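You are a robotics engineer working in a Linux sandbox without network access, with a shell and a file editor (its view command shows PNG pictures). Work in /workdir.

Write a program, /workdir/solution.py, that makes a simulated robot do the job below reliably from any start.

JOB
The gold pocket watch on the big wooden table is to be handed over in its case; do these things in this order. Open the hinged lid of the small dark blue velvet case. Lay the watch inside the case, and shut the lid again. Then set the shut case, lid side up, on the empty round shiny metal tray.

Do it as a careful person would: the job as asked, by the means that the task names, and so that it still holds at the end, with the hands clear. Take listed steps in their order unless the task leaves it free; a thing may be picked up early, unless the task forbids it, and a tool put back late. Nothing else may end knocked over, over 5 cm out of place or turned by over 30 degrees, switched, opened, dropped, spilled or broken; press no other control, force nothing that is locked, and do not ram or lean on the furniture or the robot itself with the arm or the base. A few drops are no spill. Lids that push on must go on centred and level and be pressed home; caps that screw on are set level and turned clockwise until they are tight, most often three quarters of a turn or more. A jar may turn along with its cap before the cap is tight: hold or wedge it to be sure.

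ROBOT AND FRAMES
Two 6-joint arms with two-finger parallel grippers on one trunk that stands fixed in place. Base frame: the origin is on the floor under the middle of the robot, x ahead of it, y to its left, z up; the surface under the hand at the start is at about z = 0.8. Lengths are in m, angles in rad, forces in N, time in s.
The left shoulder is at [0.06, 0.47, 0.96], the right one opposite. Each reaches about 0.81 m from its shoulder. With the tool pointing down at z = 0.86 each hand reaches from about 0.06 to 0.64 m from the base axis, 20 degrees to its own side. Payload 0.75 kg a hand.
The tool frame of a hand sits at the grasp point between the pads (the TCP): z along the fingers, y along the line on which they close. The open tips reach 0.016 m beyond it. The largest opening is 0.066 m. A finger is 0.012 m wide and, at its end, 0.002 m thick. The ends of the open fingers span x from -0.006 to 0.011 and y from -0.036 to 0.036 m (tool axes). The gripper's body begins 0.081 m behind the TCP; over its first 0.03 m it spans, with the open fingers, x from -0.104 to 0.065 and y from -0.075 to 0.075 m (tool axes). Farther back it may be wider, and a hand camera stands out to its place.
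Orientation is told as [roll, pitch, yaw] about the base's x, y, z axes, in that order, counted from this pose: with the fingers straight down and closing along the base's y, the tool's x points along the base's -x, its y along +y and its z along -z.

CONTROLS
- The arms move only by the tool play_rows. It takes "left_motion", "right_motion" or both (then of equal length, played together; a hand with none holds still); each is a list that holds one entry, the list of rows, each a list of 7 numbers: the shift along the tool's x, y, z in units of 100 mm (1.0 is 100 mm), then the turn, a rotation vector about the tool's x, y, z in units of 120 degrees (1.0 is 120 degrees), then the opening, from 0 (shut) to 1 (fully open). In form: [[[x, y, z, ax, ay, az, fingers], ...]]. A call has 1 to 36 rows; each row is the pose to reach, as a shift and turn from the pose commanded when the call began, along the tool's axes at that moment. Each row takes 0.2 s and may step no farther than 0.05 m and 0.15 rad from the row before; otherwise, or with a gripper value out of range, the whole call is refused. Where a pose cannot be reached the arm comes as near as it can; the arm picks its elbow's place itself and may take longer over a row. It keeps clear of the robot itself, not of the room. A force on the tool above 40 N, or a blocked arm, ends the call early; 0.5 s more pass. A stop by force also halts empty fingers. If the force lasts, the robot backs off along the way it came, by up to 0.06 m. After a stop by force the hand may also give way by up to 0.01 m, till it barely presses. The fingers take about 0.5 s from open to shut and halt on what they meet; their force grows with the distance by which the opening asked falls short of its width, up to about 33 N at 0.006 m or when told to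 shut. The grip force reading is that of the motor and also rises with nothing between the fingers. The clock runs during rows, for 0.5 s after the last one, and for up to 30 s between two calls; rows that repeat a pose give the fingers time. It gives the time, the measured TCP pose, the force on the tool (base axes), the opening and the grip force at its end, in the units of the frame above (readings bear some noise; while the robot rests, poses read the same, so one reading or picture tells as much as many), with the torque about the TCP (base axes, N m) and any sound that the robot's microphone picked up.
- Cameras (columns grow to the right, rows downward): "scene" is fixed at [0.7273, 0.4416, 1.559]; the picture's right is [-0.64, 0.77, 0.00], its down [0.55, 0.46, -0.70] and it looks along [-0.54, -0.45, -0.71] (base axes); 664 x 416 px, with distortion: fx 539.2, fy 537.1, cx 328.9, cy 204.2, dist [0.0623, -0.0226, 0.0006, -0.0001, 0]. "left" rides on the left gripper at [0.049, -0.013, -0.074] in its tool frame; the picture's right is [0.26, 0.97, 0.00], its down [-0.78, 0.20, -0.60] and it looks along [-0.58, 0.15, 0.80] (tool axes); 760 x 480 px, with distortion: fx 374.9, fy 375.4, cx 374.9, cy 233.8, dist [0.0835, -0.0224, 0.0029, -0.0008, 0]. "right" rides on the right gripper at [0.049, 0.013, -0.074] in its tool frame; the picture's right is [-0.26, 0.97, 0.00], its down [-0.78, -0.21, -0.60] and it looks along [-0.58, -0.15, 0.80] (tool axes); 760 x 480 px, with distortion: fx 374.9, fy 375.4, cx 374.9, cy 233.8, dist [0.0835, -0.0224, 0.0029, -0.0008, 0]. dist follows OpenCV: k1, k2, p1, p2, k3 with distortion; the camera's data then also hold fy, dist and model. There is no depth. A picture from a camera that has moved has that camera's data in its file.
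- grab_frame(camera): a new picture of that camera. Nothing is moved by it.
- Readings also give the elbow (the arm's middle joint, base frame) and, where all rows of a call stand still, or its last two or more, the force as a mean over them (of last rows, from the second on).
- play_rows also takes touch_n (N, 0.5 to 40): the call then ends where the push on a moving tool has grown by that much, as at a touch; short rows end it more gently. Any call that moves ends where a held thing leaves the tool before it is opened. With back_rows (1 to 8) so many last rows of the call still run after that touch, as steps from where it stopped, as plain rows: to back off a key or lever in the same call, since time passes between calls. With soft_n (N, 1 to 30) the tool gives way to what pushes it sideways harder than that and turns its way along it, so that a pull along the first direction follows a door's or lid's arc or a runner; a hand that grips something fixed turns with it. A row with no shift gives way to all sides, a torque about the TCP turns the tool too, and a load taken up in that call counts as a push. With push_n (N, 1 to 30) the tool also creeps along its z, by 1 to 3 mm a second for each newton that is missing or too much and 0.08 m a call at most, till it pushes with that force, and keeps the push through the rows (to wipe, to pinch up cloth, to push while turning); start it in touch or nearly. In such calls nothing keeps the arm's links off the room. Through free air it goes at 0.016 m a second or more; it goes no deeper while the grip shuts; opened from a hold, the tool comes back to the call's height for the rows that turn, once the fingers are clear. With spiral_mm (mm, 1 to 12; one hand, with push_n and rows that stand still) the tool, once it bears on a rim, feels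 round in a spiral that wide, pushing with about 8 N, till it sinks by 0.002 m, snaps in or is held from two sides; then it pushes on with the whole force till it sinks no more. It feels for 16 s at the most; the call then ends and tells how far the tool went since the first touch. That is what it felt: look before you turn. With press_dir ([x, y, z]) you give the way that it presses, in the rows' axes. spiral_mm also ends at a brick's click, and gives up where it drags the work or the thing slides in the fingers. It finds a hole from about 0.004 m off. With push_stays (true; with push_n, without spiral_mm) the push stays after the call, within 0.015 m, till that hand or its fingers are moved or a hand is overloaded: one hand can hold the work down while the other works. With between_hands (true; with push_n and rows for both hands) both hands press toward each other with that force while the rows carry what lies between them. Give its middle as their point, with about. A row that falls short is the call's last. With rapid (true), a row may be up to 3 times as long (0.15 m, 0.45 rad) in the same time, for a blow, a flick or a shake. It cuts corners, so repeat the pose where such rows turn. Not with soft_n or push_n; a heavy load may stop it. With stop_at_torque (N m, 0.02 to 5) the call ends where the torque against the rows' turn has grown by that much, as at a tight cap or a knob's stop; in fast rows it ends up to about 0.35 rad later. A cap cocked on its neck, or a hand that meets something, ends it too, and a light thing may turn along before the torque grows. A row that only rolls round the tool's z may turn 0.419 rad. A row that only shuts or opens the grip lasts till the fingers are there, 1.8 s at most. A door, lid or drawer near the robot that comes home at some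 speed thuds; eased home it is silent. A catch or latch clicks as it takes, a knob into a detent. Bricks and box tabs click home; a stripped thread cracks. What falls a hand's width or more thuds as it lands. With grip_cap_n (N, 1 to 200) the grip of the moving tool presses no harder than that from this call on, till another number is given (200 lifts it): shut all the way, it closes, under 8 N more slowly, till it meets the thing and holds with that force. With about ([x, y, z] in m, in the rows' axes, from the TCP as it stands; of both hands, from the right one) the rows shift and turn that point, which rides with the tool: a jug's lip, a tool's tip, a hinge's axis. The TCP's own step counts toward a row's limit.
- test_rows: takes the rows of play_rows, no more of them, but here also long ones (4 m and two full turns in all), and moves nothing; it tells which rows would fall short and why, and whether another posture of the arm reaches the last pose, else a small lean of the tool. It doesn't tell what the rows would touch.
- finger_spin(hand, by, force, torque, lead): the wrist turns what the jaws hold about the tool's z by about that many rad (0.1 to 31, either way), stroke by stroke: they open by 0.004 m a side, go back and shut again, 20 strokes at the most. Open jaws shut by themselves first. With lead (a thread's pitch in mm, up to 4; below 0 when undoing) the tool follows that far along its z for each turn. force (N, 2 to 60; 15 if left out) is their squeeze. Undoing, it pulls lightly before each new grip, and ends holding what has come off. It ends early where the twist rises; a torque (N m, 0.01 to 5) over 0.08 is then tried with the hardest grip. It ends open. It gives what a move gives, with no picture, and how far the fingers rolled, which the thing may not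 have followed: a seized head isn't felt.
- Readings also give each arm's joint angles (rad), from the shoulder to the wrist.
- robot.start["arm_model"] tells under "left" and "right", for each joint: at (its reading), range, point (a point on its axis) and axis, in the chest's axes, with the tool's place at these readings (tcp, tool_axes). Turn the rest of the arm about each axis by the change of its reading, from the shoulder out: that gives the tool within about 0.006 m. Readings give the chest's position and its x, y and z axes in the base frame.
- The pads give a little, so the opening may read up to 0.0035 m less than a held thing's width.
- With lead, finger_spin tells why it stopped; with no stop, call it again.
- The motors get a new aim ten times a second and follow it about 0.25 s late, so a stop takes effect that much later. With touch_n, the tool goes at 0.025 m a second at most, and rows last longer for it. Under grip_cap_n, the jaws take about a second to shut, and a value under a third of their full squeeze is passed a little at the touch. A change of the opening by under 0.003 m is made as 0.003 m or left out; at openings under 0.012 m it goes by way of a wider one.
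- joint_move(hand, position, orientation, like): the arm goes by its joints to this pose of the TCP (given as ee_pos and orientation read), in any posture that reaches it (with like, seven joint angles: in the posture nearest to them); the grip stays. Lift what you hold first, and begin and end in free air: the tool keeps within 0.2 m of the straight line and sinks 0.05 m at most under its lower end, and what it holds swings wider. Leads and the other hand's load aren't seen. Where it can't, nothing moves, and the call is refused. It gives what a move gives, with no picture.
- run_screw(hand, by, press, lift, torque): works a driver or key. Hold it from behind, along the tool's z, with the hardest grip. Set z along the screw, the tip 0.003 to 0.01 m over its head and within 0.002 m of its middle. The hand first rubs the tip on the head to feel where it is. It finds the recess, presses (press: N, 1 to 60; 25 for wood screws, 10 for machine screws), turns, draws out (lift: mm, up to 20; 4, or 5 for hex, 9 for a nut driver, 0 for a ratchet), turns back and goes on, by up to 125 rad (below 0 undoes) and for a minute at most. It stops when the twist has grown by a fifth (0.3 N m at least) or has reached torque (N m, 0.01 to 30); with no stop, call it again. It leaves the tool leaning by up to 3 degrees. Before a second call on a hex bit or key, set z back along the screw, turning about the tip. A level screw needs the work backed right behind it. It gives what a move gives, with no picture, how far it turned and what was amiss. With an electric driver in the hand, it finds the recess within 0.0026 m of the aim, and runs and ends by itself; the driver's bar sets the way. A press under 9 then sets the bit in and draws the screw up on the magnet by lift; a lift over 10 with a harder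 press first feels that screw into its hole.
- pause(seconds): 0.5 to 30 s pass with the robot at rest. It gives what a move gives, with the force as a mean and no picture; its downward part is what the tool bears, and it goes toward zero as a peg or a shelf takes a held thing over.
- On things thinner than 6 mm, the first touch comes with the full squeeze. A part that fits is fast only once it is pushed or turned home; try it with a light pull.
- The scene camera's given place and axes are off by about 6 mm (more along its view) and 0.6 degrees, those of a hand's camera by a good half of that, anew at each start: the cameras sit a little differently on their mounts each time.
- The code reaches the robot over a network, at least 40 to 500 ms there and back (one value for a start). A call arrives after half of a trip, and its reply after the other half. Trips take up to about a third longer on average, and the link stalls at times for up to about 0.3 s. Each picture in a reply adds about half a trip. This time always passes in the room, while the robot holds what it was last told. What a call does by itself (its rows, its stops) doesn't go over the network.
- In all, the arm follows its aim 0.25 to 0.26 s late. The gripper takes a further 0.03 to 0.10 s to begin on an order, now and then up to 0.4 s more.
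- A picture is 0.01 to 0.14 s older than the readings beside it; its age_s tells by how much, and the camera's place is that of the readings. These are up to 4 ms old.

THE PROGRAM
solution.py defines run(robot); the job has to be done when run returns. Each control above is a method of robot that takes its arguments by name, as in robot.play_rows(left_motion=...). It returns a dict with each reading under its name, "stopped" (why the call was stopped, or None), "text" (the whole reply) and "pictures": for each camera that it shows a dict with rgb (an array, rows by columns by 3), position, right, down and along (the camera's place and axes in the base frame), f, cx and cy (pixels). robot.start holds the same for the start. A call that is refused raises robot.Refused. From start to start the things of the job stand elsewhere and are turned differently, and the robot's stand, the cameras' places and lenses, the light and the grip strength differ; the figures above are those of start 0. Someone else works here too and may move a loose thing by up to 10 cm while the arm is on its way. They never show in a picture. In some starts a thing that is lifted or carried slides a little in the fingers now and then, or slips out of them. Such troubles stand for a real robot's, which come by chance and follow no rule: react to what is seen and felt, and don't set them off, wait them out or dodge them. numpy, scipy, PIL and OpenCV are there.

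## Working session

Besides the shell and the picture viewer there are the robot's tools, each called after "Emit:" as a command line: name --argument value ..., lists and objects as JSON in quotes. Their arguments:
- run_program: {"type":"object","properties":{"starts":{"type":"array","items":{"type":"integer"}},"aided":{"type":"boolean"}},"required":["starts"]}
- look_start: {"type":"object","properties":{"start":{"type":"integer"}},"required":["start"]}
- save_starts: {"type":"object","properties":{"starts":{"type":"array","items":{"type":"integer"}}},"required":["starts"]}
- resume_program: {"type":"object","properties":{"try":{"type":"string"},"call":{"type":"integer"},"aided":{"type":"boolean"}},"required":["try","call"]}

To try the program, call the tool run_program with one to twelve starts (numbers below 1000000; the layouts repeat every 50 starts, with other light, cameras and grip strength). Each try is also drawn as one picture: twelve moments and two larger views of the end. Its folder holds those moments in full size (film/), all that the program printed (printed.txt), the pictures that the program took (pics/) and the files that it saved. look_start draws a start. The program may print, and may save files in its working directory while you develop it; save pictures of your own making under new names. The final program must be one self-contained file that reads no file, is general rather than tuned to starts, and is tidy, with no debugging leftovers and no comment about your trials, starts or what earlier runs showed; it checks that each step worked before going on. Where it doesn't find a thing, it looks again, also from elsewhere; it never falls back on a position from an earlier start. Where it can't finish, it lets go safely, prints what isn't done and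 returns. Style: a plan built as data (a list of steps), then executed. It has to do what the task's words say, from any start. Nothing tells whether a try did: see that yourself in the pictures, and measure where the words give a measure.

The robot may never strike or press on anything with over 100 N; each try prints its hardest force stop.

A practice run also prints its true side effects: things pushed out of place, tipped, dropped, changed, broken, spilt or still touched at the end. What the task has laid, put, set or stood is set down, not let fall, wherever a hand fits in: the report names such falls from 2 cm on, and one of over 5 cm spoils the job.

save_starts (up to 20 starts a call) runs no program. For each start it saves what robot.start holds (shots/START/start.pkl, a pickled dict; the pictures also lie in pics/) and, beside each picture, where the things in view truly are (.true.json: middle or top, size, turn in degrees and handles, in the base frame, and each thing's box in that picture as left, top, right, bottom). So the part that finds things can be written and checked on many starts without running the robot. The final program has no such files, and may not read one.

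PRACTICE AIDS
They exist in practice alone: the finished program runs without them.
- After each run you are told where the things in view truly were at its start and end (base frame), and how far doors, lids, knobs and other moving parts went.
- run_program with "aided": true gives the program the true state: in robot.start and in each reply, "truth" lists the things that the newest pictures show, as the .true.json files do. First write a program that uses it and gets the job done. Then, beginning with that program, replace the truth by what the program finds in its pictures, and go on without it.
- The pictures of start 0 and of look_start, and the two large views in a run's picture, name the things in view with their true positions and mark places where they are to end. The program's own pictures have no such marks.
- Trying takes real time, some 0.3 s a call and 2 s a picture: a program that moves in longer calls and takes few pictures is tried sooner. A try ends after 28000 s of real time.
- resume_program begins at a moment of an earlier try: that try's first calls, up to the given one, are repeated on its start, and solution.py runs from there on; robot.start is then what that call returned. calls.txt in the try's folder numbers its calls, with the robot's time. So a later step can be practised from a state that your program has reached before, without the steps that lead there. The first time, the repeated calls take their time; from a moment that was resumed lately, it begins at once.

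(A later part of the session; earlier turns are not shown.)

View /workdir/v/a.png

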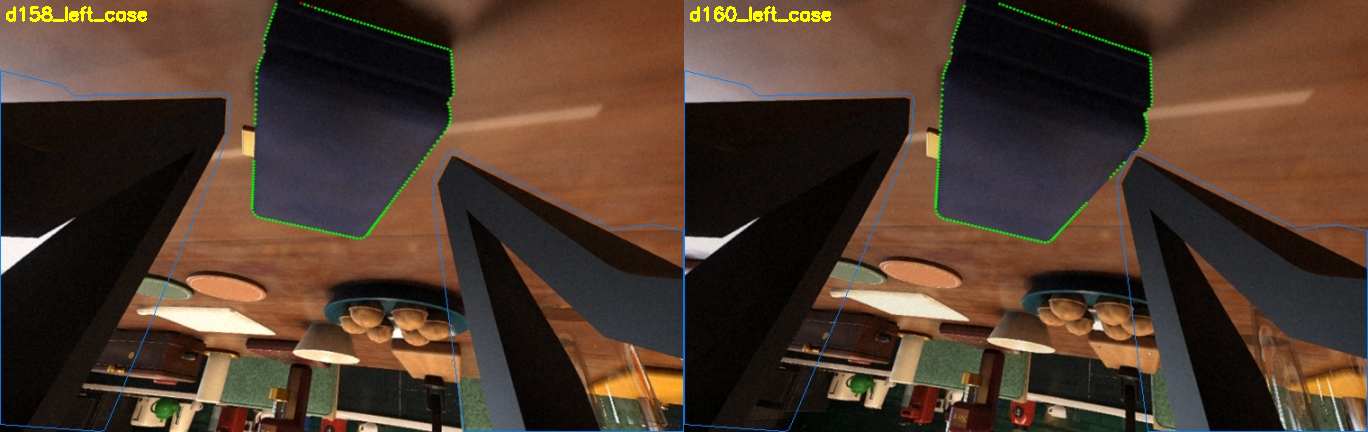

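```bash
cd /workdir; ls; wc -l src/*; cat build.sh; cat src/e_job.py
```

```text
an.py
an2.py
an3.py
an4.py
an5.py
an6.py
an7.py
an8.py
audit.py
build.sh
c1.py
c2.py
c3.py
c4.py
dist.py
e1.py
e2.py
e3.py
e4.py
ed.py
f1.py
f2.py
f3.py
f4.py
fingfit.py
lg.py
lib0.py
mont.py
old
pert.py
pics
reg.py
rp.py
runs
shots
solution.py
src
start0
summ.py
t1.py
t2.py
t3.py
t4.py
tr.py
trace.txt
v
vis0.py
w1.py
w2.py
   245 src/a_base.py
   276 src/b_arm.py
   526 src/c_see.py
   253 src/d_plan.py
   586 src/e_job.py
    38 src/x_exp1.py
    50 src/x_exp2.py
    19 src/x_exp3.py
   109 src/z_dev.py
  2102 total
#!/bin/bash
# usage: build.sh file...   (parts after the core)
cd /workdir/src; cat a_base.py b_arm.py c_see.py "$@" > ../solution.py; python3 -c "import ast;ast.parse(open('../solution.py').read())"
# ---------------------------------------------------------------- the job

Hold = namedtuple("Hold", "load arm grasp width")

PARKED = np.array([0.0, -0.45, 2.0, 0.0, 1.57, 0.0])
# Spreads of a thing's position, tilts, yaw and lid angle.
FLAT = [0.02, 0.02, 0.0003, 0.002, 0.002, 0.3, 0.15]
ASKEW = [0.02, 0.02, 0.008, 0.2, 0.2, 0.3, 0.15]
IN_HAND = [0.003, 0.003, 0.003, 0.1, 0.1, 0.1]
UNTOUCHED = [0.0004, 0.0004, 0.0, 0.0, 0.0, 0.005]
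NUDGED = [0.003, 0.003, 0.0, 0.0, 0.0, 0.04]
SHIFTED = [0.004, 0.004, 0.0, 0.0, 0.0, 0.06]
HANDLED = [0.004, 0.004, 0.0, 0.0, 0.0, 0.06, 0.08]


class Job:
    def __init__(self, robot):
        self.robot = robot
        self.belief = Belief()
        self.belief.assume("case", np.zeros(7), [1.0] * 6 + [0.001])
        self.arms = [Arm(robot, side, self.belief) for side in ("right", "left")]
        # The things whose place is known, whose facing is known, and that a hand has looked at.
        self.found, self.faced, self.inspected = set(), set(), set()
        self.table = Table(self.belief, self.found)
        self.planner = Planner(self.belief, self.arms, self.table)
        self.held = None
        self.surveyed = self.packed = self.clear = False
        self.setbacks = 0
        self.chance = np.random.default_rng(0)

    # -- looking

    def view(self, arm=None, picture=None):
        """A picture from the arm's hand, or else of the scene, with the arms blanked out."""
        camera = arm.side if arm else "scene"
        view = View(picture or self.robot.grab_frame(camera=camera)["pictures"][camera], arm)
        for other in self.arms if arm is None else ():
            for body in arm_bodies(other):
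                view.hide(view.pixels(self.belief, body), 6)
        return view

    def spread_at(self, name, values):
        """A thing lies flat on the table, unless it is on or against another."""
        touching = any(norm(values[:2] - self.belief[other][:2]) < RADII[name] + RADII[other] - 0.02
                       for other in self.found - {name})
        return ASKEW if touching else FLAT

    def track(self, name, view, trials):
        """The best fit near where a thing is believed to be. A trial is a spread and a leeway."""
        prior, best = self.belief.copy(), None
        for spread, leeway in trials:
            prior.loosen(name, spread)
            fit = Fit(prior, view, MODELS[name], leeway)
            if best is None or fit.rating > best.rating + 0.05:
                best = fit
            if best.rating > 0.88:
                break
        return best

    def search(self, name, view, least):
        """The best fit anywhere in a view that is rated over the least, or None."""
        model, fits = MODELS[name], []
        guesses = model.guesses(view, self.belief)
        for askew in (False, True):
            for values in guesses:
                belief = self.belief.copy()
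                belief.assume(name, values, ASKEW if askew else self.spread_at(name, values))
                fit = Fit(belief, view, model, 0.018)
                alike = np.abs(wrap(fit.belief[name][5:] - self.belief[name][5:])).max() < 0.3
                least_seen = 0.7 if askew else model.least_seen if alike else 0.5
                if fit.seen > least_seen and fit.rating > max(model.needed_share(view, fit.belief), least):
                    fits.append(fit)
            if fits:
                best = max(fit.share for fit in fits) if name == "case" else 0.0
                return next(fit for fit in fits if fit.share > best - 0.1)
        return None

    def reconciled(self, name, view, anew):
        """A fit that blames the cameras for where a thing was found, if their errors allow that."""
        prior, start = self.belief.copy(), anew.belief.copy()
        prior.loosen(name, UNTOUCHED)
        symmetry = np.pi if name == "case" else 1e-6
        start.mean[start.index[name][5]] += symmetry * np.round((prior[name][5] - start[name][5]) / symmetry)
        fit = Fit(prior, view, MODELS[name], 0.003, start)
        return fit if fit.rating > anew.rating - 0.08 else None

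    def look(self, name, view, widely=True):
        """Updates the belief of a thing. True if it is seen, False if it is gone, None if it is out of view."""
        if self.held:
            self.follow_load()
            for body in MODELS[self.held.load.name].bodies(self.belief[self.held.load.name]):
                view.hide(view.pixels(self.belief, body), 6)
        fit, missed, least = None, None, 0.0
        if name in self.found:
            fit = self.track(name, view, ((UNTOUCHED, 0.003), (UNTOUCHED, 0.01), (SHIFTED, 0.016)))
            missed, least = (False, fit.rating + 0.22) if fit.seen > 0.3 else (None, 0.8)
        anew = self.search(name, view, least) if widely and not (fit and fit.rating > 0.78) else None
        same = anew and name in self.found & self.inspected and self.reconciled(name, view, anew)
        if anew and not same:
            self.faced.discard(name)
        elif not (same or (fit and fit.rating > 0.5)):
            return missed
        self.belief.adopt((same or anew or fit).belief)
        self.found.add(name)
        if view.block != "scene":
            self.inspected.add(name)
        yaw = MODELS[name].facing(view, self.belief)
        if yaw is not None:
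            self.belief.mean[self.belief.index[name][5]] = yaw
            self.faced.add(name)
        return True

    def vantages(self, name):
        """Arms and stances from which to look for a thing, the likeliest first."""
        spots = [self.belief[name][:2]] if name in self.found else []
        for spot in spots + [(0.38, -0.25), (0.38, -0.05), (0.38, 0.2), (0.52, -0.2), (0.52, 0.1), (0.28, 0.0)]:
            for arm in sorted(self.arms, key=lambda arm: norm(arm.shoulder[:2] - spot))[:1]:
                for turned in (0.0, 1.2):
                    heading = np.arctan2(*(arm.shoulder[:2] - spot)[::-1]) + turned
                    yield arm, arm.within_reach(backed([*spot, TABLE, heading, 0.15], 0.17))

    def find(self, name):
        """Looks for a thing in the scene's picture, then with the arms away, then from the hands."""
        if self.look(name, self.view()):
            return
        for arm in self.idle_arms():
            self.park(arm)
        if self.look(name, self.view()):
            return
        for arm, stance in self.vantages(name) if not self.held else ():
            if np.isfinite(arm.strain(stance)):
                self.travel(arm, stance)
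                if self.look(name, self.view(arm)):
                    return
        raise Setback(f"the {name} is not to be seen")

    def take_stock(self, *names):
        """Makes sure of where these things are, and of what else is on the table."""
        for arm in self.idle_arms():
            self.rise(arm)
        view = self.view()
        seen = {name: self.look(name, view) for name in MODELS if name != "watch" or not self.packed}
        self.table.survey(view)
        for name in names:
            if seen[name] is False or name not in self.found:
                self.find(name)

    def keep_in_sight(self, name, view, goal, closely):
        """Looks from the hand, or else from the scene, and tells of a thing that has been moved."""
        before = goal()
        seen = self.look(name, view)
        if not seen and not closely:
            seen = self.look(name, self.view())
        if seen is False or (closely and not seen):
            self.found.discard(name)
            raise Setback(f"the {name} does not show where it was")
        change = before.twist_to(goal())
        if norm(change[:3]) > 0.04 or norm(change[3:]) > 0.35:
            raise Setback(f"the {name} is not as it was")

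    # -- moving the empty hands

    def idle_arms(self):
        return [arm for arm in self.arms if not (self.held and self.held.arm is arm)]

    def rise(self, arm):
        """Draws the hand back along its fingers, and up."""
        stance = arm.stance
        if stance[2] < CRUISE - 0.02:
            clear = arm.within_reach(backed(stance, np.clip(TABLE + 0.05 - stance[2], 0.0, 0.05)))
            high = arm.within_reach(np.r_[clear[:2], CRUISE, clear[3], 0.5 * clear[4]])
            arm.follow(line(arm.pose, stance_pose(clear)) + line(stance_pose(clear), stance_pose(high)), 0.12)

    def glide(self, arm, posture):
        """Goes by the joints, high over the table."""
        self.rise(arm)
        share = np.linspace(0, 1, 16)[:, None]
        path = arm.q + share * (posture - arm.q)
        while True:
            heights = [arm.pose_at(q).apply(TIP)[2] for q in path]
            if min(heights) > min(heights[0], heights[-1], CRUISE) - 0.003:
                return arm.run(path[1:], 0.3)
            path[:, 1:2] -= 0.03 * np.sin(np.pi * share)

    def park(self, arm):
        if np.abs(arm.q - PARKED).max() > 0.1:
            self.glide(arm, PARKED)

    def travel(self, arm, stance):
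        for other in self.arms:
            if other is not arm:
                self.park(other)
        self.glide(arm, arm.postures(stance))

    def hover(self, arm, goal):
        """Goes to where the fingers point at a goal from high above it."""
        stance, options = stance_of(goal), []
        height = max(CRUISE - stance[2], 0.06)
        for kept in (1.0, 0.5, 0.0):
            lean = kept * stance[4]
            wanted = backed(np.r_[stance[:4], lean], height / np.cos(lean))
            able = arm.within_reach(wanted)
            options.append((arm.strain(able) + 50 * norm(able - wanted) - 0.5 * kept, able))
        cost, stance = min(options, key=lambda option: option[0])
        if not np.isfinite(cost):
            raise Setback(f"the {arm.side} arm cannot get over its goal")
        self.travel(arm, stance)

    def close_in(self, arm, name, goal, stages, opening):
        """Brings the open fingers to a goal on a thing, in stages, with a look before each."""
        if norm(arm.pose.p - goal().p) > stages[0] + 0.01:
            self.hover(arm, goal())
            self.keep_in_sight(name, self.view(arm), goal, False)
            arm.opening = opening
            arm.slide(stance_pose(arm.within_reach(stance_of(goal().backed(stages[0])))))
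            self.keep_in_sight(name, self.view(arm), goal, True)
        for distance, tries, within in ((stages[1], 4, 0.0012), (0.0, 2, 0.002)):
            for _ in range(tries):
                arm.slide(goal().backed(distance), 0.06)
                self.keep_in_sight(name, self.view(arm), goal, True)
                miss = goal().backed(distance).local(arm.pose.p)
                if norm(miss * [0.6, 1.0, 0.3 if distance else 1.0]) < within:
                    break

    # -- carrying

    def follow_load(self):
        self.belief.assume(self.held.load.name, pose_values(self.held.arm.pose @ self.held.grasp), IN_HAND)

    def still_holds(self):
        """Whether a load is in the fingers. One that has left them will have to be looked for."""
        if self.held and abs(self.held.arm.width - self.held.width) > 0.004:
            self.follow_load()
            self.found.discard(self.held.load.name)
            self.held = None
        return bool(self.held)

    def check_hold(self):
        """Makes sure that the load is still held, and measures how it sits. Gives the hand's view."""
        load, arm, grasp, _ = self.held
        if not self.still_holds():
            raise Setback(f"the {load.name} has left the fingers")
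        self.follow_load()
        view = self.view(arm)
        fit = self.track(load.name, view, ((UNTOUCHED, 0.0015), (UNTOUCHED, 0.005), (IN_HAND, 0.018)))
        for sunk in (0.01, 0.02, 0.03) if fit.rating < 0.7 and load is CASE else ():
            self.belief.assume(load.name, pose_values((arm.pose @ grasp).raised(-sunk)), IN_HAND)
            lower = self.track(load.name, view, ((IN_HAND, 0.008),))
            fit = lower if lower.rating > fit.rating + 0.15 else fit
        if fit.rating < 0.35:
            self.put_down()
            raise Setback(f"the {load.name} does not show between the fingers")
        values = fit.belief[load.name]
        yaw = MODELS[load.name].facing(view, fit.belief) if load is WATCH else None
        values[5] = values[5] if yaw is None else yaw
        tool = view.camera(fit.belief) @ view.mount.inverse()
        self.held = self.held._replace(grasp=tool.inverse() @ thing_pose(values))
        self.follow_load()
        if self.held.grasp.local(TIP)[2] > load.highest_hold:
            self.put_down()
            raise Setback(f"the {load.name} has slid down in the fingers")
        return view

    def pick(self, load, arm, grip):
        def goal():
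            return self.belief.pose(load.name) @ stance_pose(grip)

        self.close_in(arm, load.name, goal, np.array(load.stages) / np.cos(grip[4]), load.opening)
        if not arm.take(load.width, load.force):
            self.belief.loosen(load.name, SHIFTED)
            raise Setback(f"the fingers did not take the {load.name} as they should")
        self.held = Hold(load, arm, arm.pose.inverse() @ self.belief.pose(load.name), arm.width)
        self.check_hold()

    def lift(self):
        """Raises the load to where it is carried."""
        arm, name = self.held.arm, self.held.load.name
        self.follow_load()
        lowest = min(body[:, 2].min() for body in MODELS[name].bodies(self.belief[name]))
        if lowest < CARRY - 0.008:
            arm.slide(stance_pose(arm.within_reach(raised(arm.stance, CARRY - lowest))), 0.05, free=False)
        self.check_hold()

    def carry(self, place, holder):
        """Takes the load to above a place, which may be on another thing; looks at that on the way."""
        load, arm, grasp, _ = self.held
        for other in self.arms:
            if other is not arm:
                self.park(other)
        end = stance_of(place_pose(np.r_[place[:2], CARRY, place[3]]) @ grasp.inverse())
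        underside = grasp.apply(np.r_[circle(0.03, 0.0, 8), BOW[None] * 1.2] if load is WATCH else CaseModel.BASE[:300:15])
        path = self.planner.route(arm, arm.stance, arm.within_reach(end), np.r_[hand_points(load.width), underside], load.name)
        far = np.count_nonzero(np.maximum.accumulate(norm(path[::-1, :2] - end[:2], axis=1)) > 0.09)
        if holder and far > 3:
            arm.follow([stance_pose(stance) for stance in path[1:far]], 0.12)
            self.keep_in_sight(holder, self.view(arm), lambda: self.belief.pose(holder), False)
            path = path[far - 1:]
        arm.follow([stance_pose(stance) for stance in path[1:]], 0.1)

    def set_down(self, place, holder):
        """Lowers the load onto a place, looking at it and at what takes it, and lets go."""
        arm, snug = self.held.arm, holder == "case"

        def frame():
            return self.belief.pose(holder) if holder else Pose(np.zeros(3), np.eye(3))

        within_holder = frame().inverse() @ place_pose(place)

        def observe():
            """The tool's pose that would have the load at its place."""
            view = self.check_hold()
            if holder:
                self.keep_in_sight(holder, view, frame, snug)
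            return frame() @ within_holder @ self.held.grasp.inverse()

        goal = observe()
        for height, tries in ((0.02, 3), (0.013, 2)) if snug else ((0.012, 1),):
            for _ in range(tries):
                if snug and stance_of(goal)[4] < 0.0:
                    raise Setback("the watch has tipped in the fingers")
                arm.slide(goal.raised(height), 0.05)
                goal = observe()
                if norm((goal.raised(height).p - arm.pose.p) * [1.0, 1.0, 0.3]) < 0.001:
                    break
        # A load that touches swings level between the pads, so the hand keeps its attitude.
        attitude = goal.R
        for depth in (0.001, 0.002, 0.003):
            arm.slide(Pose(goal.apply(self.held.grasp.p) - attitude @ self.held.grasp.p - depth * UP, attitude), 0.03, False)
            if snug:
                self.belief.loosen(holder, NUDGED)
            goal = observe()
            if (arm.pose.apply(self.held.grasp.p) - goal.apply(self.held.grasp.p))[2] < 0.0012:
                break
        self.let_go()

    def put_down(self):
        """Sets the load down on whatever is right under it."""
        self.follow_load()
        arm, name = self.held.arm, self.held.load.name
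        points = np.concatenate(MODELS[name].bodies(self.belief[name]))
        gap = (points[:, 2] - TABLE - self.table.heights([name])[self.table.cells(points)]).min()
        arm.slide(arm.pose.raised(-max(gap, 0.0)), 0.03, free=False)
        self.let_go()

    def let_go(self):
        load, arm = self.held.load, self.held.arm
        self.follow_load()
        values = self.belief[load.name][:6]
        spread = self.spread_at(load.name, values)
        if spread is FLAT:
            values[2:5] = TABLE, 0.0, 0.0
        self.belief.assume(load.name, values, [0.004, 0.004, *spread[2:5], 0.1])
        self.held = None
        self.found.add(load.name)
        arm.grip(min(load.width + 0.007, FULL_OPENING))
        arm.slide(stance_pose(arm.within_reach(backed(arm.stance, 0.045))), 0.05, free=False)
        self.look(load.name, self.view(arm))

    def choose_move(self, load, goal, relay=True):
        if self.held:
            self.follow_load()
            starts = [(self.held.arm, stance_of(self.held.grasp.inverse())[None], np.zeros(1))]
        else:
            source = self.belief.place(load.name)[None]
            starts = [(arm, load.grips, self.planner.holding_costs(arm, load, source, load.grips)[0]
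                       + 0.3 * self.setbacks * self.chance.random(len(load.grips))) for arm in self.arms]
        return self.planner.best_move(load, goal, starts, relay)

    def bring(self, load, goal, holder=None, relay=True):
        """Takes a thing to a goal, by way of places on the table where one grip cannot do it."""
        for _ in range(3):
            if not self.held:
                move = self.choose_move(load, goal, relay)
                if move.arm is None:
                    raise Setback(f"the {load.name} is out of reach")
                self.pick(load, move.arm, move.grip)
            self.lift()
            if holder:
                self.look(holder, self.view())
            move = self.choose_move(load, goal, relay)
            if move.arm is None:
                raise Setback(f"there is no place for the {load.name}")
            self.carry(move.place, holder if move.final else None)
            self.set_down(move.place, holder if move.final else None)
            if move.final:
                return
            self.rise(move.arm)
        raise Setback(f"the {load.name} has not got to its place")

    # -- the lid

    def lid_costs(self, place):
        return [self.planner.working_costs(arm, place[None], LID_STANCES)[0] for arm in self.arms]

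    def find_tab(self):
        """Looks at a long side of the shut case, to learn which of them has the tab."""
        options = []
        for flip in (0.0, np.pi):
            for lean in (0.25, 0.45):
                stance = placed(self.belief.place("case") + [0, 0, 0, flip], backed([0.03, 0.0, 0.02, 0.0, lean], 0.1))
                options += [(arm.strain(stance) - lean + self.setbacks * self.chance.random(), arm, stance)
                            for arm in self.arms]
        for cost, arm, stance in sorted(options, key=lambda option: option[0]):
            if "case" not in self.faced and np.isfinite(cost):
                self.travel(arm, stance)
                self.look("case", self.view(arm))

    def swing_lid(self, target):
        """Pinches the tab and takes the lid round, in strokes with a fresh grip for each."""
        costs = self.lid_costs(self.belief.place("case"))
        if not np.isfinite(min(costs)):
            raise Setback("the lid is out of reach")
        arm = self.arms[int(np.argmin(costs))]
        for strokes in range(int(abs(target - self.belief.lid) / LID_STROKE) + 1, 0, -1):
            end = self.belief.lid + (target - self.belief.lid) / strokes
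            pinch = tab_pinch(min(self.belief.lid, end))
            self.close_in(arm, "case", lambda: self.belief.pose("case") @ lid_frame(self.belief.lid) @ pinch,
                          (0.055, 0.022), TAB_OPENING)
            if not arm.take(2 * TAB_HALF[1], 10):
                self.belief.loosen("case", HANDLED)
                raise Setback("the fingers did not take the tab")
            self.belief.loosen("case", HANDLED if self.belief.lid > 0.1 else NUDGED)
            self.look("case", self.view(arm), widely=False)
            case, angle = self.belief.pose("case"), self.belief.lid
            hold = (case @ lid_frame(angle)).inverse() @ arm.pose
            self.belief.loosen("case", HANDLED)
            try:
                arm.follow([case @ lid_frame(step) @ hold for step in np.linspace(angle, end, 9)[1:]], 0.05, False)
            finally:
                tab = case.local((arm.pose @ hold.inverse()).apply(TAB)) - HINGE
                self.belief.lid = np.arctan2(tab[2], tab[0]) - np.arctan2(*(TAB - HINGE)[[2, 0]])
            arm.grip(TAB_OPENING)
            arm.slide(arm.pose.backed(0.025), 0.06, free=False)
            self.keep_in_sight("case", self.view(arm), lambda: self.belief.pose("case"), True)

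    # -- the steps

    def find_things(self):
        for arm in self.arms:
            self.view(arm, self.robot.start["pictures"][arm.side])
            arm.swing(arm.command)
        self.take_stock()
        for arm in self.arms:
            self.park(arm)
        self.take_stock(*MODELS)
        self.surveyed = True

    def open_lid(self):
        if not self.held:
            self.take_stock("case")
            self.find_tab()
        if self.held or self.belief.lid < 0.1:
            here = np.inf if self.held else self.planner.bench_costs(self.belief.place("case")[None])[0]
            if here > Planner.RELAY and here > Planner.RELAY + self.choose_move(CASE, self.planner.to_bench, False).cost:
                self.bring(CASE, self.planner.to_bench, relay=False)
        self.swing_lid(LID_OPEN)

    def lay_watch(self):
        if not self.held:
            self.take_stock("case", "watch")
        elif "case" not in self.found:
            self.find("case")
        if not self.lid_is_open():
            return
        if self.held or not self.watch_lies_inside():
            self.bring(WATCH, self.planner.into_case, "case")
        self.look_into_case()

    def look_into_case(self):
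        stance = placed(self.belief.place("case"), np.array([0.005, 0.0, 0.065, 0.0, 0.1]))
        arm = min(self.arms, key=lambda arm: arm.strain(arm.within_reach(stance)) + 20 * norm(arm.stance[:3] - stance[:3]))
        if norm(arm.stance[:3] - stance[:3]) > 0.04:
            self.hover(arm, stance_pose(stance))
        arm.slide(stance_pose(arm.within_reach(stance)))
        view = self.view(arm)
        self.belief.loosen("case", HANDLED)
        self.belief.loosen("watch", IN_HAND)
        if not (self.look("case", view) and self.look("watch", view) and self.watch_lies_inside()):
            raise Setback("the watch does not lie in the case")
        self.packed = True
        self.found.discard("watch")

    def shut_lid(self):
        if self.setbacks:
            self.take_stock("case")
        self.swing_lid(0.0)

    def deliver_case(self):
        if not self.held:
            self.take_stock("case", "tray")
            self.find_tab()
        elif "tray" not in self.found:
            self.find("tray")
        if self.lid_is_shut():
            self.bring(CASE, self.planner.to_tray, "tray")
        elif self.belief.lid > 0.2:
            self.packed = False

    def withdraw(self):
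        for arm in self.arms:
            self.park(arm)
        self.take_stock()
        self.clear = self.lid_is_shut() and self.case_is_on_tray()

    # -- their checks

    def things_are_found(self):
        return self.surveyed

    def lid_is_open(self):
        return self.packed or self.belief.lid > LID_OPEN - 0.12

    def watch_lies_inside(self):
        watch = self.belief.pose("case").inverse() @ self.belief.pose("watch")
        return np.all(np.abs(watch.p - CASE_FLOOR * UP) < [0.005, 0.02, 0.003]) and watch.tilt < 0.12

    def watch_is_packed(self):
        return self.packed

    def lid_is_shut(self):
        return self.packed and self.belief.lid < 0.035

    def case_is_on_tray(self):
        case = self.belief.pose("tray").inverse() @ self.belief.pose("case")
        return not self.held and norm(case.p[:2]) < 0.032 and case.tilt < 0.12

    def hands_are_clear(self):
        return self.clear

    # -- setbacks

    def recover(self, give_up=False):
        """Notes a load that is lost, puts down one that gives trouble, and draws the empty hands away."""
        self.setbacks += 1
        if self.still_holds() and (give_up or self.setbacks % 3 == 0):
            attempt("putting aside", self.bring, self.held.load, self.planner.to_table(self.held.load), None, False)
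            if self.still_holds():
                self.put_down()
        for arm in self.idle_arms():
            if arm.opening < arm.width - 0.002 or arm.opening == 0:
                arm.grip(min(arm.width + 0.012, FULL_OPENING))
            if give_up:
                self.park(arm)
            else:
                self.rise(arm)


Step = namedtuple("Step", "name act check")

PLAN = [
    Step("find the case, the watch and the tray", Job.find_things, Job.things_are_found),
    Step("open the lid", Job.open_lid, Job.lid_is_open),
    Step("lay the watch in the case", Job.lay_watch, Job.watch_is_packed),
    Step("shut the lid", Job.shut_lid, Job.lid_is_shut),
    Step("set the case on the tray", Job.deliver_case, Job.case_is_on_tray),
    Step("take the hands away", Job.withdraw, Job.hands_are_clear),
]
MOST_TRIES = 12


def attempt(label, action, *arguments):
    try:
        action(*arguments)
    except Setback as setback:
        print(f"{label}: {setback}")
        return False
    return True


def run(robot):
    """Always takes the first step whose result is not there, so what comes undone is done again."""
    job, tries = Job(robot), Counter()
    while True:
        undone = [step for step in PLAN if not step.check(job)]
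        if not undone:
            print("Done: the watch is in its shut case on the tray.")
            return
        step = undone[0]
        if tries[step] == MOST_TRIES:
            attempt("letting go", job.recover, True)
            print("Not done:", "; ".join(step.name for step in undone))
            return
        job.setbacks = tries[step]
        tries[step] += 1
        if not attempt(step.name, step.act, job):
            attempt("recovering", job.recover)
```

```bash
cd /workdir; cat src/a_base.py src/b_arm.py
```

```text
"""Put the pocket watch into its case, shut the case and set it on the tray.

A stance is where the fingertips are and how the hand stands over them: x, y, z, the heading
of the hand's camera side, and how far the hand leans that way. A place is x, y, z and yaw.
"""
from collections import Counter, namedtuple

import cv2
import numpy as np
from scipy.optimize import minimize
from scipy.spatial.transform import Rotation

TABLE = 0.8
UP = np.array([0.0, 0.0, 1.0])
POINTING_DOWN = np.diag([-1.0, 1.0, -1.0])
JOINTS = [0, 1, 3, 4, 5, 6]             # the readings list seven joints; the third is fixed
FULL_OPENING = 0.066
TIP = np.array([0.0025, 0.0, 0.0157])   # middle of the fingertips, in the tool frame

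# The case's frame: origin under its middle, x from the hinge to the tab, y along the hinge.
CASE_HALF = np.array([0.030, 0.045])
CASE_WALL = 0.005
CASE_FLOOR = 0.006
BASE_HEIGHT = 0.022
LID_TOP = 0.0353
HINGE = np.array([-0.030, 0.0, BASE_HEIGHT])
TAB = np.array([0.034, 0.0, 0.024])
TAB_HALF = np.array([0.004, 0.008, 0.0015])
LID_OPEN = np.radians(97)

# The watch's frame: origin under its middle, x toward the bow. It is widest at half height.
WATCH_RADIUS = 0.024
WATCH_HEIGHT = 0.012
DIAL_RADIUS = 0.02015
BOW = np.array([0.031, 0.0, 0.006])
BOW_RADIUS = 0.0075

TRAY_RADIUS = 0.095
TRAY_RIM = 0.015
TRAY_FLOOR = 0.004


class Setback(Exception):
    """Something did not work out; it may be tried again."""


# ---------------------------------------------------------------- geometry

def turn(vector):
    return cv2.Rodrigues(np.asarray(vector, float))[0]


def turn_of(matrix):
    return Rotation.from_matrix(matrix).as_rotvec()


def wrap(angle):
    return (angle + np.pi) % (2 * np.pi) - np.pi


def norm(vector, axis=None):
    return np.linalg.norm(vector, axis=axis)


def vectors(*components):
    return np.stack(np.broadcast_arrays(*components), axis=-1)


def dot(first, second):
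    return (first * second).sum(axis=-1)


def circle(radius, height, count=24):
    angles = np.linspace(0, 2 * np.pi, count, endpoint=False)
    return vectors(radius * np.cos(angles), radius * np.sin(angles), height)


class Pose:
    def __init__(self, position, axes):
        self.p = np.asarray(position, float)
        self.R = np.asarray(axes, float)

    def __matmul__(self, other):
        return Pose(self.p + self.R @ other.p, self.R @ other.R)

    def inverse(self):
        return Pose(-self.R.T @ self.p, self.R.T)

    def apply(self, points):
        return np.asarray(points, float) @ self.R.T + self.p

    def local(self, points):
        return (np.asarray(points, float) - self.p) @ self.R

    def raised(self, height):
        return Pose(self.p + height * UP, self.R)

    def backed(self, distance):
        return Pose(self.p - distance * self.R[:, 2], self.R)

    def nudged(self, twist):
        return Pose(self.p + twist[:3], turn(twist[3:]) @ self.R)

    def twist_to(self, other):
        return np.r_[other.p - self.p, turn_of(other.R @ self.R.T)]

    @property
    def tilt(self):
        return np.arccos(np.clip(self.R[2, 2], -1, 1))


def line(start, end, spacing=0.02):
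    twist = start.twist_to(end)
    count = int(max(norm(twist[:3]) / spacing, norm(twist[3:]) / 0.15)) + 1
    return [start.nudged(twist * k / count) for k in range(1, count + 1)]


def thing_pose(values):
    """A thing's pose from its position, two tilts and yaw."""
    return Pose(values[:3], turn([values[3], values[4], 0.0]) @ turn(values[5] * UP))


def pose_values(pose):
    lean = np.cross(UP, pose.R[:, 2])
    lean *= pose.tilt / max(norm(lean), 1e-9)
    level = turn(-lean) @ pose.R
    return np.r_[pose.p, lean[:2], np.arctan2(level[1, 0], level[0, 0])]


def place_pose(place):
    return Pose(place[:3], turn(place[3] * UP))


def lid_frame(angle):
    """Takes points of the shut lid to where they are at that angle, in the case's frame."""
    axes = turn([0.0, -angle, 0.0])
    return Pose(HINGE - axes @ HINGE, axes)


def stance_axes(stances):
    """The tool's axes, as columns, for an array of stances."""
    cos, sin = np.cos(stances[..., 3]), np.sin(stances[..., 3])
    upright, lean = np.cos(stances[..., 4]), np.sin(stances[..., 4])
    return vectors(vectors(cos * upright, sin * upright, -lean), vectors(sin, -cos, 0.0),
                   vectors(-cos * lean, -sin * lean, -upright))


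def stance_pose(stance):
    axes = stance_axes(np.asarray(stance, float))
    return Pose(stance[:3] - axes @ TIP, axes)


def stance_of(pose):
    heading = np.arctan2(pose.R[0, 1], -pose.R[1, 1])
    lean = -pose.R[:2, 2] @ [np.cos(heading), np.sin(heading)]
    return np.r_[pose.apply(TIP), heading, np.arctan2(lean, -pose.R[2, 2])]


def placed(places, stances):
    """Stances in a thing's frame as they are with the thing at these places."""
    x, y, z, yaw = np.moveaxis(np.asarray(places), -1, 0)
    ahead, aside, height, heading, lean = np.moveaxis(np.asarray(stances), -1, 0)
    return vectors(x + np.cos(yaw) * ahead - np.sin(yaw) * aside,
                   y + np.sin(yaw) * ahead + np.cos(yaw) * aside, z + height, yaw + heading, lean)


def backed(stances, distance):
    result = np.array(stances, float)
    result[..., :3] -= distance * stance_axes(result)[..., 2]
    return result


def raised(stances, height):
    return stances + height * np.eye(5)[2]


# ---------------------------------------------------------------- what is believed

class Belief:
    """One Gaussian over the arms' errors, the scene camera's error and the things' poses."""

    ARM_SPREAD = [0.008] * 3 + [0.045] * 3 + [0.004, 0.004, 0.002] + [0.0015] * 3
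    SLACK = np.array([0.0012] * 3 + [0.005] * 3)
    BLOCKS = {
        "left": ARM_SPREAD + list(SLACK),       # joint offsets, base shift, tool shift, slack
        "right": ARM_SPREAD + list(SLACK),
        "scene": [0.005] * 3 + [0.008] * 3,
        "case": [1.0] * 7,                      # position, two tilts, yaw, lid angle
        "watch": [1.0] * 6,
        "tray": [1.0] * 6,
    }

    def __init__(self):
        ends = np.cumsum([len(block) for block in self.BLOCKS.values()])
        self.index = {name: np.arange(end - len(block), end)
                      for (name, block), end in zip(self.BLOCKS.items(), ends)}
        self.cov = np.diag(np.concatenate(list(self.BLOCKS.values())) ** 2)
        self.mean = np.zeros(len(self.cov))

    def __getitem__(self, name):
        return self.mean[self.index[name]]

    def copy(self):
        other = Belief()
        other.adopt(self)
        return other

    def adopt(self, other):
        self.mean, self.cov = other.mean.copy(), other.cov.copy()

    def pose(self, name):
        return thing_pose(self[name])

    def place(self, name):
        return self[name][[0, 1, 2, 5]]

    @property
    def lid(self):
        return self["case"][6]

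    @lid.setter
    def lid(self, angle):
        self.mean[self.index["case"][6]] = angle

    def assume(self, name, values, spread):
        """Sets the leading values of a block anew."""
        index = self.index[name][:len(values)]
        self.mean[index] = values
        self.cov[index, :] = self.cov[:, index] = 0
        self.cov[index, index] = np.square(spread[:len(values)])

    def loosen(self, name, spread):
        index = self.index[name][:len(spread)]
        self.cov[index, index] += np.square(spread[:len(index)])

    def arm_moved(self, side, amount):
        """What the joint offsets don't explain is forgotten as the posture changes."""
        index = self.index[side][12:]
        kept = np.exp(-amount)
        self.mean[index] *= kept
        self.cov[index, :] *= kept
        self.cov[:, index] *= kept
        self.cov[index, index] += (1 - kept ** 2) * self.SLACK ** 2


# ---------------------------------------------------------------- the arms

class Arm:
    """Kinematics and motion of one arm, in the true frame as far as the belief knows it.

    Each joint stands still within a band of commands round its angle. The band is tracked,
    and commands are given at that edge of it toward which the joint is to move.
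    """

    # Near its full stretch, the joints' friction reads as a force that stops the arm.
    EASY_REACH, LONGEST_REACH = 0.568, 0.595

    def __init__(self, robot, side, belief):
        self.robot, self.side, self.belief = robot, side, belief
        start = robot.start
        model = start["arm_model"][side]
        chest = Pose(start["chest position"], np.array(start["chest axes"]).T)
        self.zero = np.array(model["at"])[JOINTS]
        self.limits = np.array(model["range"])[JOINTS]
        self.points = chest.apply(np.array(model["point"])[JOINTS])
        self.axes = np.array(model["axis"])[JOINTS] @ chest.R.T
        self.axes /= norm(self.axes, axis=1)[:, None]
        tool_axes = Rotation.from_matrix(np.array(model["tool_axes"]).T).as_matrix()
        self.tool_zero = chest @ Pose(model["tcp"], tool_axes)

        self.shoulder, elbow, wrist = self.points[[1, 2, 4]]
        self.upper_arm, self.forearm = norm(elbow - self.shoulder), norm(wrist - elbow)
        self.hand = norm(self.tool_zero.p - wrist)
        outward = np.cross(self.axes[1], UP)
        self.crook = np.arctan2((elbow - self.shoulder) @ outward, (elbow - self.shoulder) @ UP) - self.zero[1]

        self.band_error = np.zeros((2, 6))
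        self.opening = FULL_OPENING
        self.q = self.zero
        self.take_readings(start)
        self.command = self.q + self.band(self.q).mean(axis=0)
        self.given_mount = self.read_pose.inverse() @ camera_pose(start["pictures"][side])
        self.mount = None

    # -- kinematics

    def chain(self, q):
        """The tool's pose by the readings' model, its Jacobian, and the joints' places."""
        axes, points = np.empty((6, 3)), np.empty((6, 3))
        rotation, shift = np.eye(3), np.zeros(3)
        for k in range(6):
            axes[k], points[k] = rotation @ self.axes[k], rotation @ self.points[k] + shift
            rotation = rotation @ turn(self.axes[k] * (q[k] - self.zero[k]))
            shift = points[k] - rotation @ self.points[k]
        tool = Pose(shift, rotation) @ self.tool_zero
        return tool, np.vstack([np.cross(axes, tool.p - points).T, axes.T]), points

    @staticmethod
    def error_map(tool, jacobian):
        """How the arm's block of the belief shifts and turns the tool."""
        blank = np.zeros((3, 3))
        return np.hstack([jacobian, np.r_[np.eye(3), blank], np.r_[tool.R, blank], np.eye(6)])

    def pose_at(self, q):
        tool, jacobian, _ = self.chain(q)
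        return tool.nudged(self.error_map(tool, jacobian) @ self.belief[self.side])

    @property
    def pose(self):
        return self.pose_at(self.q)

    @property
    def stance(self):
        return stance_of(self.pose)

    def solve(self, goal, seed, true=True):
        """Joint angles near the seed that reach the goal, or None."""
        q = np.array(seed, float)
        for _ in range(30):
            tool, jacobian, _ = self.chain(q)
            if true:
                tool = tool.nudged(self.error_map(tool, jacobian) @ self.belief[self.side])
            miss = tool.twist_to(goal)
            if np.abs(miss).max() < 3e-5:
                return q
            step = np.linalg.solve(jacobian.T @ jacobian + 1e-5 * np.eye(6), jacobian.T @ miss)
            q += step * min(1.0, 0.5 / np.abs(step).max())
        return None

    def wrists(self, stances):
        """Where the wrist is for these stances, seen from the shoulder."""
        to_wrist = stance_axes(stances) @ (-TIP - [0.0, 0.0, self.hand])
        return stances[..., :3] + to_wrist - self.shoulder - self.belief[self.side][6:9]

    def postures(self, stances):
        """Joint angles for an array of stances, with the elbow up and the forearm unflipped."""
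        axes, wrists = stance_axes(stances), self.wrists(stances)
        closing, pointing = axes[..., 1], axes[..., 2]
        bearing = np.arctan2(wrists[..., 1], wrists[..., 0])
        cosine = (dot(wrists, wrists) - self.upper_arm ** 2 - self.forearm ** 2) / (2 * self.upper_arm * self.forearm)
        bend = np.arccos(np.clip(cosine, -1, 1))
        upper = (np.arctan2(norm(wrists[..., :2], axis=-1), wrists[..., 2])
                 - np.arctan2(self.forearm * np.sin(bend), self.upper_arm + self.forearm * np.cos(bend)))
        aside = vectors(-np.sin(bearing), np.cos(bearing), 0.0)
        along = vectors(np.cos(bearing) * np.sin(upper + bend), np.sin(bearing) * np.sin(upper + bend),
                        np.cos(upper + bend))
        under = np.cross(aside, along)
        roll = np.arctan2(dot(pointing, aside), dot(pointing, under))
        pitch_axis = np.cos(roll)[..., None] * aside - np.sin(roll)[..., None] * under
        spin = np.arctan2(dot(closing, np.cross(pointing, pitch_axis)), dot(closing, pitch_axis))
        mirror = np.sign(self.axes[0, 2])
        angles = vectors(mirror * bearing, upper - self.crook, bend + self.crook, mirror * roll,
                         np.arccos(np.clip(dot(pointing, along), -1, 1)), mirror * spin)
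        return angles - self.belief[self.side][:6]

    def strain(self, stances):
        """A cost that grows toward the limits of the arm, and is infinite beyond them."""
        q = self.postures(stances)
        room = vectors((self.LONGEST_REACH - norm(self.wrists(stances), axis=-1)) / 0.05,
                       (self.limits[1, 1] - 0.04 - q[..., 1]) / 0.1,
                       (self.limits[2, 1] - 0.3 - q[..., 2]) / 0.3,
                       (1.6 - np.abs(q[..., 3])) / 0.6,
                       (q[..., 4] - 0.35) / 0.4,
                       (self.limits[4, 1] - 0.1 - q[..., 4]) / 0.2,
                       (self.limits[5, 1] - 0.15 - np.abs(q[..., 5])) / 0.4)
        return np.where(room.min(axis=-1) < 0, np.inf, np.maximum(1 - room, 0) ** 2 @ [5, 1, 1, 1, 1, 1, 1])

    def within_reach(self, stance):
        """The stance, drawn toward the shoulder as far as the arm needs it; high up, as is easy for it."""
        wrist = self.wrists(stance)
        reach = np.interp(stance[2] - TABLE, [0.06, 0.12], [self.LONGEST_REACH - 0.002, self.EASY_REACH])
        span = np.sqrt(reach ** 2 - wrist[2] ** 2)
        return stance - np.r_[wrist[:2] * max(0.0, 1 - span / norm(wrist[:2])), 0, 0, 0]

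    def track(self, poses):
        """The joint angles along a run of poses."""
        postures, q = [], self.q
        for pose in poses:
            q = self.solve(pose, q)
            if q is None or q[2] < self.crook + 0.1 or np.any(np.abs(q - self.limits.T).min(axis=0) < 0.02) \
                    or np.any((q < self.limits[:, 0]) | (q > self.limits[:, 1])):
                raise Setback(f"the {self.side} arm cannot reach along its path")
            postures.append(q)
        return postures

    # -- the joints' dead band

    def band(self, q):
        """How far the command leads each joint when it moves down (first row) or up (second)."""
        reach = norm((self.chain(q)[2][4] - self.shoulder)[:2])
        half = np.array([0.003, 0.030 * reach + 0.0055, 0.007, 0.0028, 0.0037, 0.002])
        middle = np.array([0.0, 0.003 - 0.057 * reach, -0.0062, 0.0, 0.0, 0.0])
        return np.array([middle - half, middle + half]) + self.band_error

    def learn_band(self, before, direction):
        """A joint that has moved rests at an edge of its band; one that has not, short of it."""
        surprise = self.command - self.q - self.band(self.q)[(direction > 0).astype(int), range(6)]
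        travel = (self.q - before) * direction
        for k in np.flatnonzero(direction):
            edge = int(direction[k] > 0)
            if travel[k] > 0.0006:
                change = 0.7 * surprise[k] if travel[k] > 0.03 else surprise[k]
                self.band_error[edge, k] += change
                self.band_error[1 - edge, k] += 0.4 * change
            else:
                self.band_error[edge, k] += direction[k] * min(abs(surprise[k]), 0.002)
        most = np.array([0.004, 0.012, 0.007, 0.004, 0.005, 0.004])
        self.band_error = np.clip(self.band_error, -most, most)

    # -- moving

    def take_readings(self, reply):
        side = self.side
        axes = Rotation.from_euler("xyz", reply[side + "_orientation"]).as_matrix() @ POINTING_DOWN
        self.read_pose = Pose(reply[side + "_ee_pos"], axes)
        self.width = reply[side + "_grip_width"]
        rough = np.array(reply[side + "_joint angles"])[JOINTS]
        exact = self.solve(self.read_pose, rough, true=False)
        q = rough if exact is None or np.abs(exact - rough).max() > 0.01 else exact
        self.belief.arm_moved(side, norm(q - self.q) / 0.7)
        self.q = q

    def order(self, control, **arguments):
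        """Calls one of the robot's controls and tells why it was stopped, if it was."""
        try:
            reply = control(**arguments)
        except self.robot.Refused as refusal:
            raise Setback(f"the {self.side} arm refused: {refusal}") from None
        self.take_readings(reply)
        return reply["stopped"]

    def swing(self, command):
        """A move by the joints, after which the commanded pose is known exactly."""
        tool = self.chain(command)[0]
        angles = Rotation.from_matrix(tool.R @ POINTING_DOWN).as_euler("xyz")
        self.order(self.robot.joint_move, hand=self.side, position=tool.p.tolist(),
                   orientation=angles.tolist(), like=np.insert(command, 2, 0.0).tolist())
        self.command = command

    def timed(self, postures, speed):
        """One posture a row along a path, easing in and out."""
        path = np.array([self.q] + list(postures))
        tools = [self.chain(q)[0] for q in path]
        twists = np.array([a.twist_to(b) for a, b in zip(tools, tools[1:])])
        rows = np.max([norm(twists[:, :3], axis=1) / (0.2 * speed),
                       norm(twists[:, 3:], axis=1) / min(0.125, 1.6 * speed),
                       np.abs(np.diff(path, axis=0)).max(axis=1) / 0.16], axis=0)
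        along = np.r_[0.0, np.cumsum(rows + 1e-9)]
        count = int(along[-1]) + 3
        pace = np.minimum(np.minimum(np.arange(1, count + 1) / 2, np.arange(count, 0, -1) / 3), 1.0)
        marks = np.cumsum(pace) / pace.sum() * along[-1]
        return np.array([np.interp(marks, along, joint) for joint in path.T]).T

    def commands_for(self, postures):
        """The commands that lead through the postures, and the way that each joint last went.

        The first command only takes up the bands.
        """
        direction, last, commands = np.zeros(6), self.q.copy(), []
        resting = self.command - self.q - self.band(self.q).mean(axis=0)
        for q in postures:
            moving = np.abs(q - last) > 0.0006
            direction = np.where(moving, np.sign(q - last), direction)
            last = np.where(moving, q, last)
            for posture in [q] if commands else [self.q, q]:
                low, high = self.band(posture)
                commands.append(posture + np.select([direction > 0, direction < 0], [high, low],
                                                    (low + high) / 2 + resting))
        return commands, direction

    def play(self, commands, **options):
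        """Sends commands as rows, in as many calls as it takes."""
        commands = list(commands)
        while commands:
            command, rows = self.command, []
            origin = last = self.chain(command)[0]
            while commands and len(rows) < 36:
                tool = self.chain(commands[0])[0]
                twist, step = last.twist_to(tool), origin.inverse() @ tool
                if norm(twist[:3]) > 0.049 or norm(twist[3:]) > 0.147:
                    commands.insert(0, (command + commands[0]) / 2)
                    continue
                if norm(turn_of(step.R)) > 2.9:
                    break
                rows.append([*(step.p / 0.1), *(turn_of(step.R) / np.radians(120)), self.opening / FULL_OPENING])
                command, last = commands.pop(0), tool
            stopped = self.order(self.robot.play_rows, **{self.side + "_motion": [np.array(rows).tolist()]}, **options)
            self.command = command
            if stopped:
                self.command = self.q + self.band(self.q).mean(axis=0)
                self.swing(self.command)
                raise Setback(f"the {self.side} arm was stopped: {stopped}")

    def run(self, postures, speed, free=True):
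        """Moves through postures; only a move that touches nothing tells about the bands."""
        before = self.q
        commands, direction = self.commands_for(self.timed(postures, speed))
        self.play(commands + commands[-1:])
        if free and np.abs(self.q - postures[-1]).max() < 0.02:
            self.learn_band(before, direction)

    def follow(self, poses, speed, free=True):
        self.run(self.track(poses), speed, free)

    def slide(self, goal, speed=0.1, free=True):
        """A straight move."""
        self.follow(line(self.pose, goal), speed, free)

    def grip(self, opening, force=200):
        """Sets the fingers while the arm holds still."""
        self.opening = opening
        self.play([self.command] * 3, grip_cap_n=force)

    def take(self, width, force):
        """Shuts the fingers, and tells whether they have come to rest on something that wide."""
        self.grip(0.0, force)
        if self.width > width + 0.002:
            self.grip(0.0, force)
        return -0.0045 < self.width - width < 0.002
```

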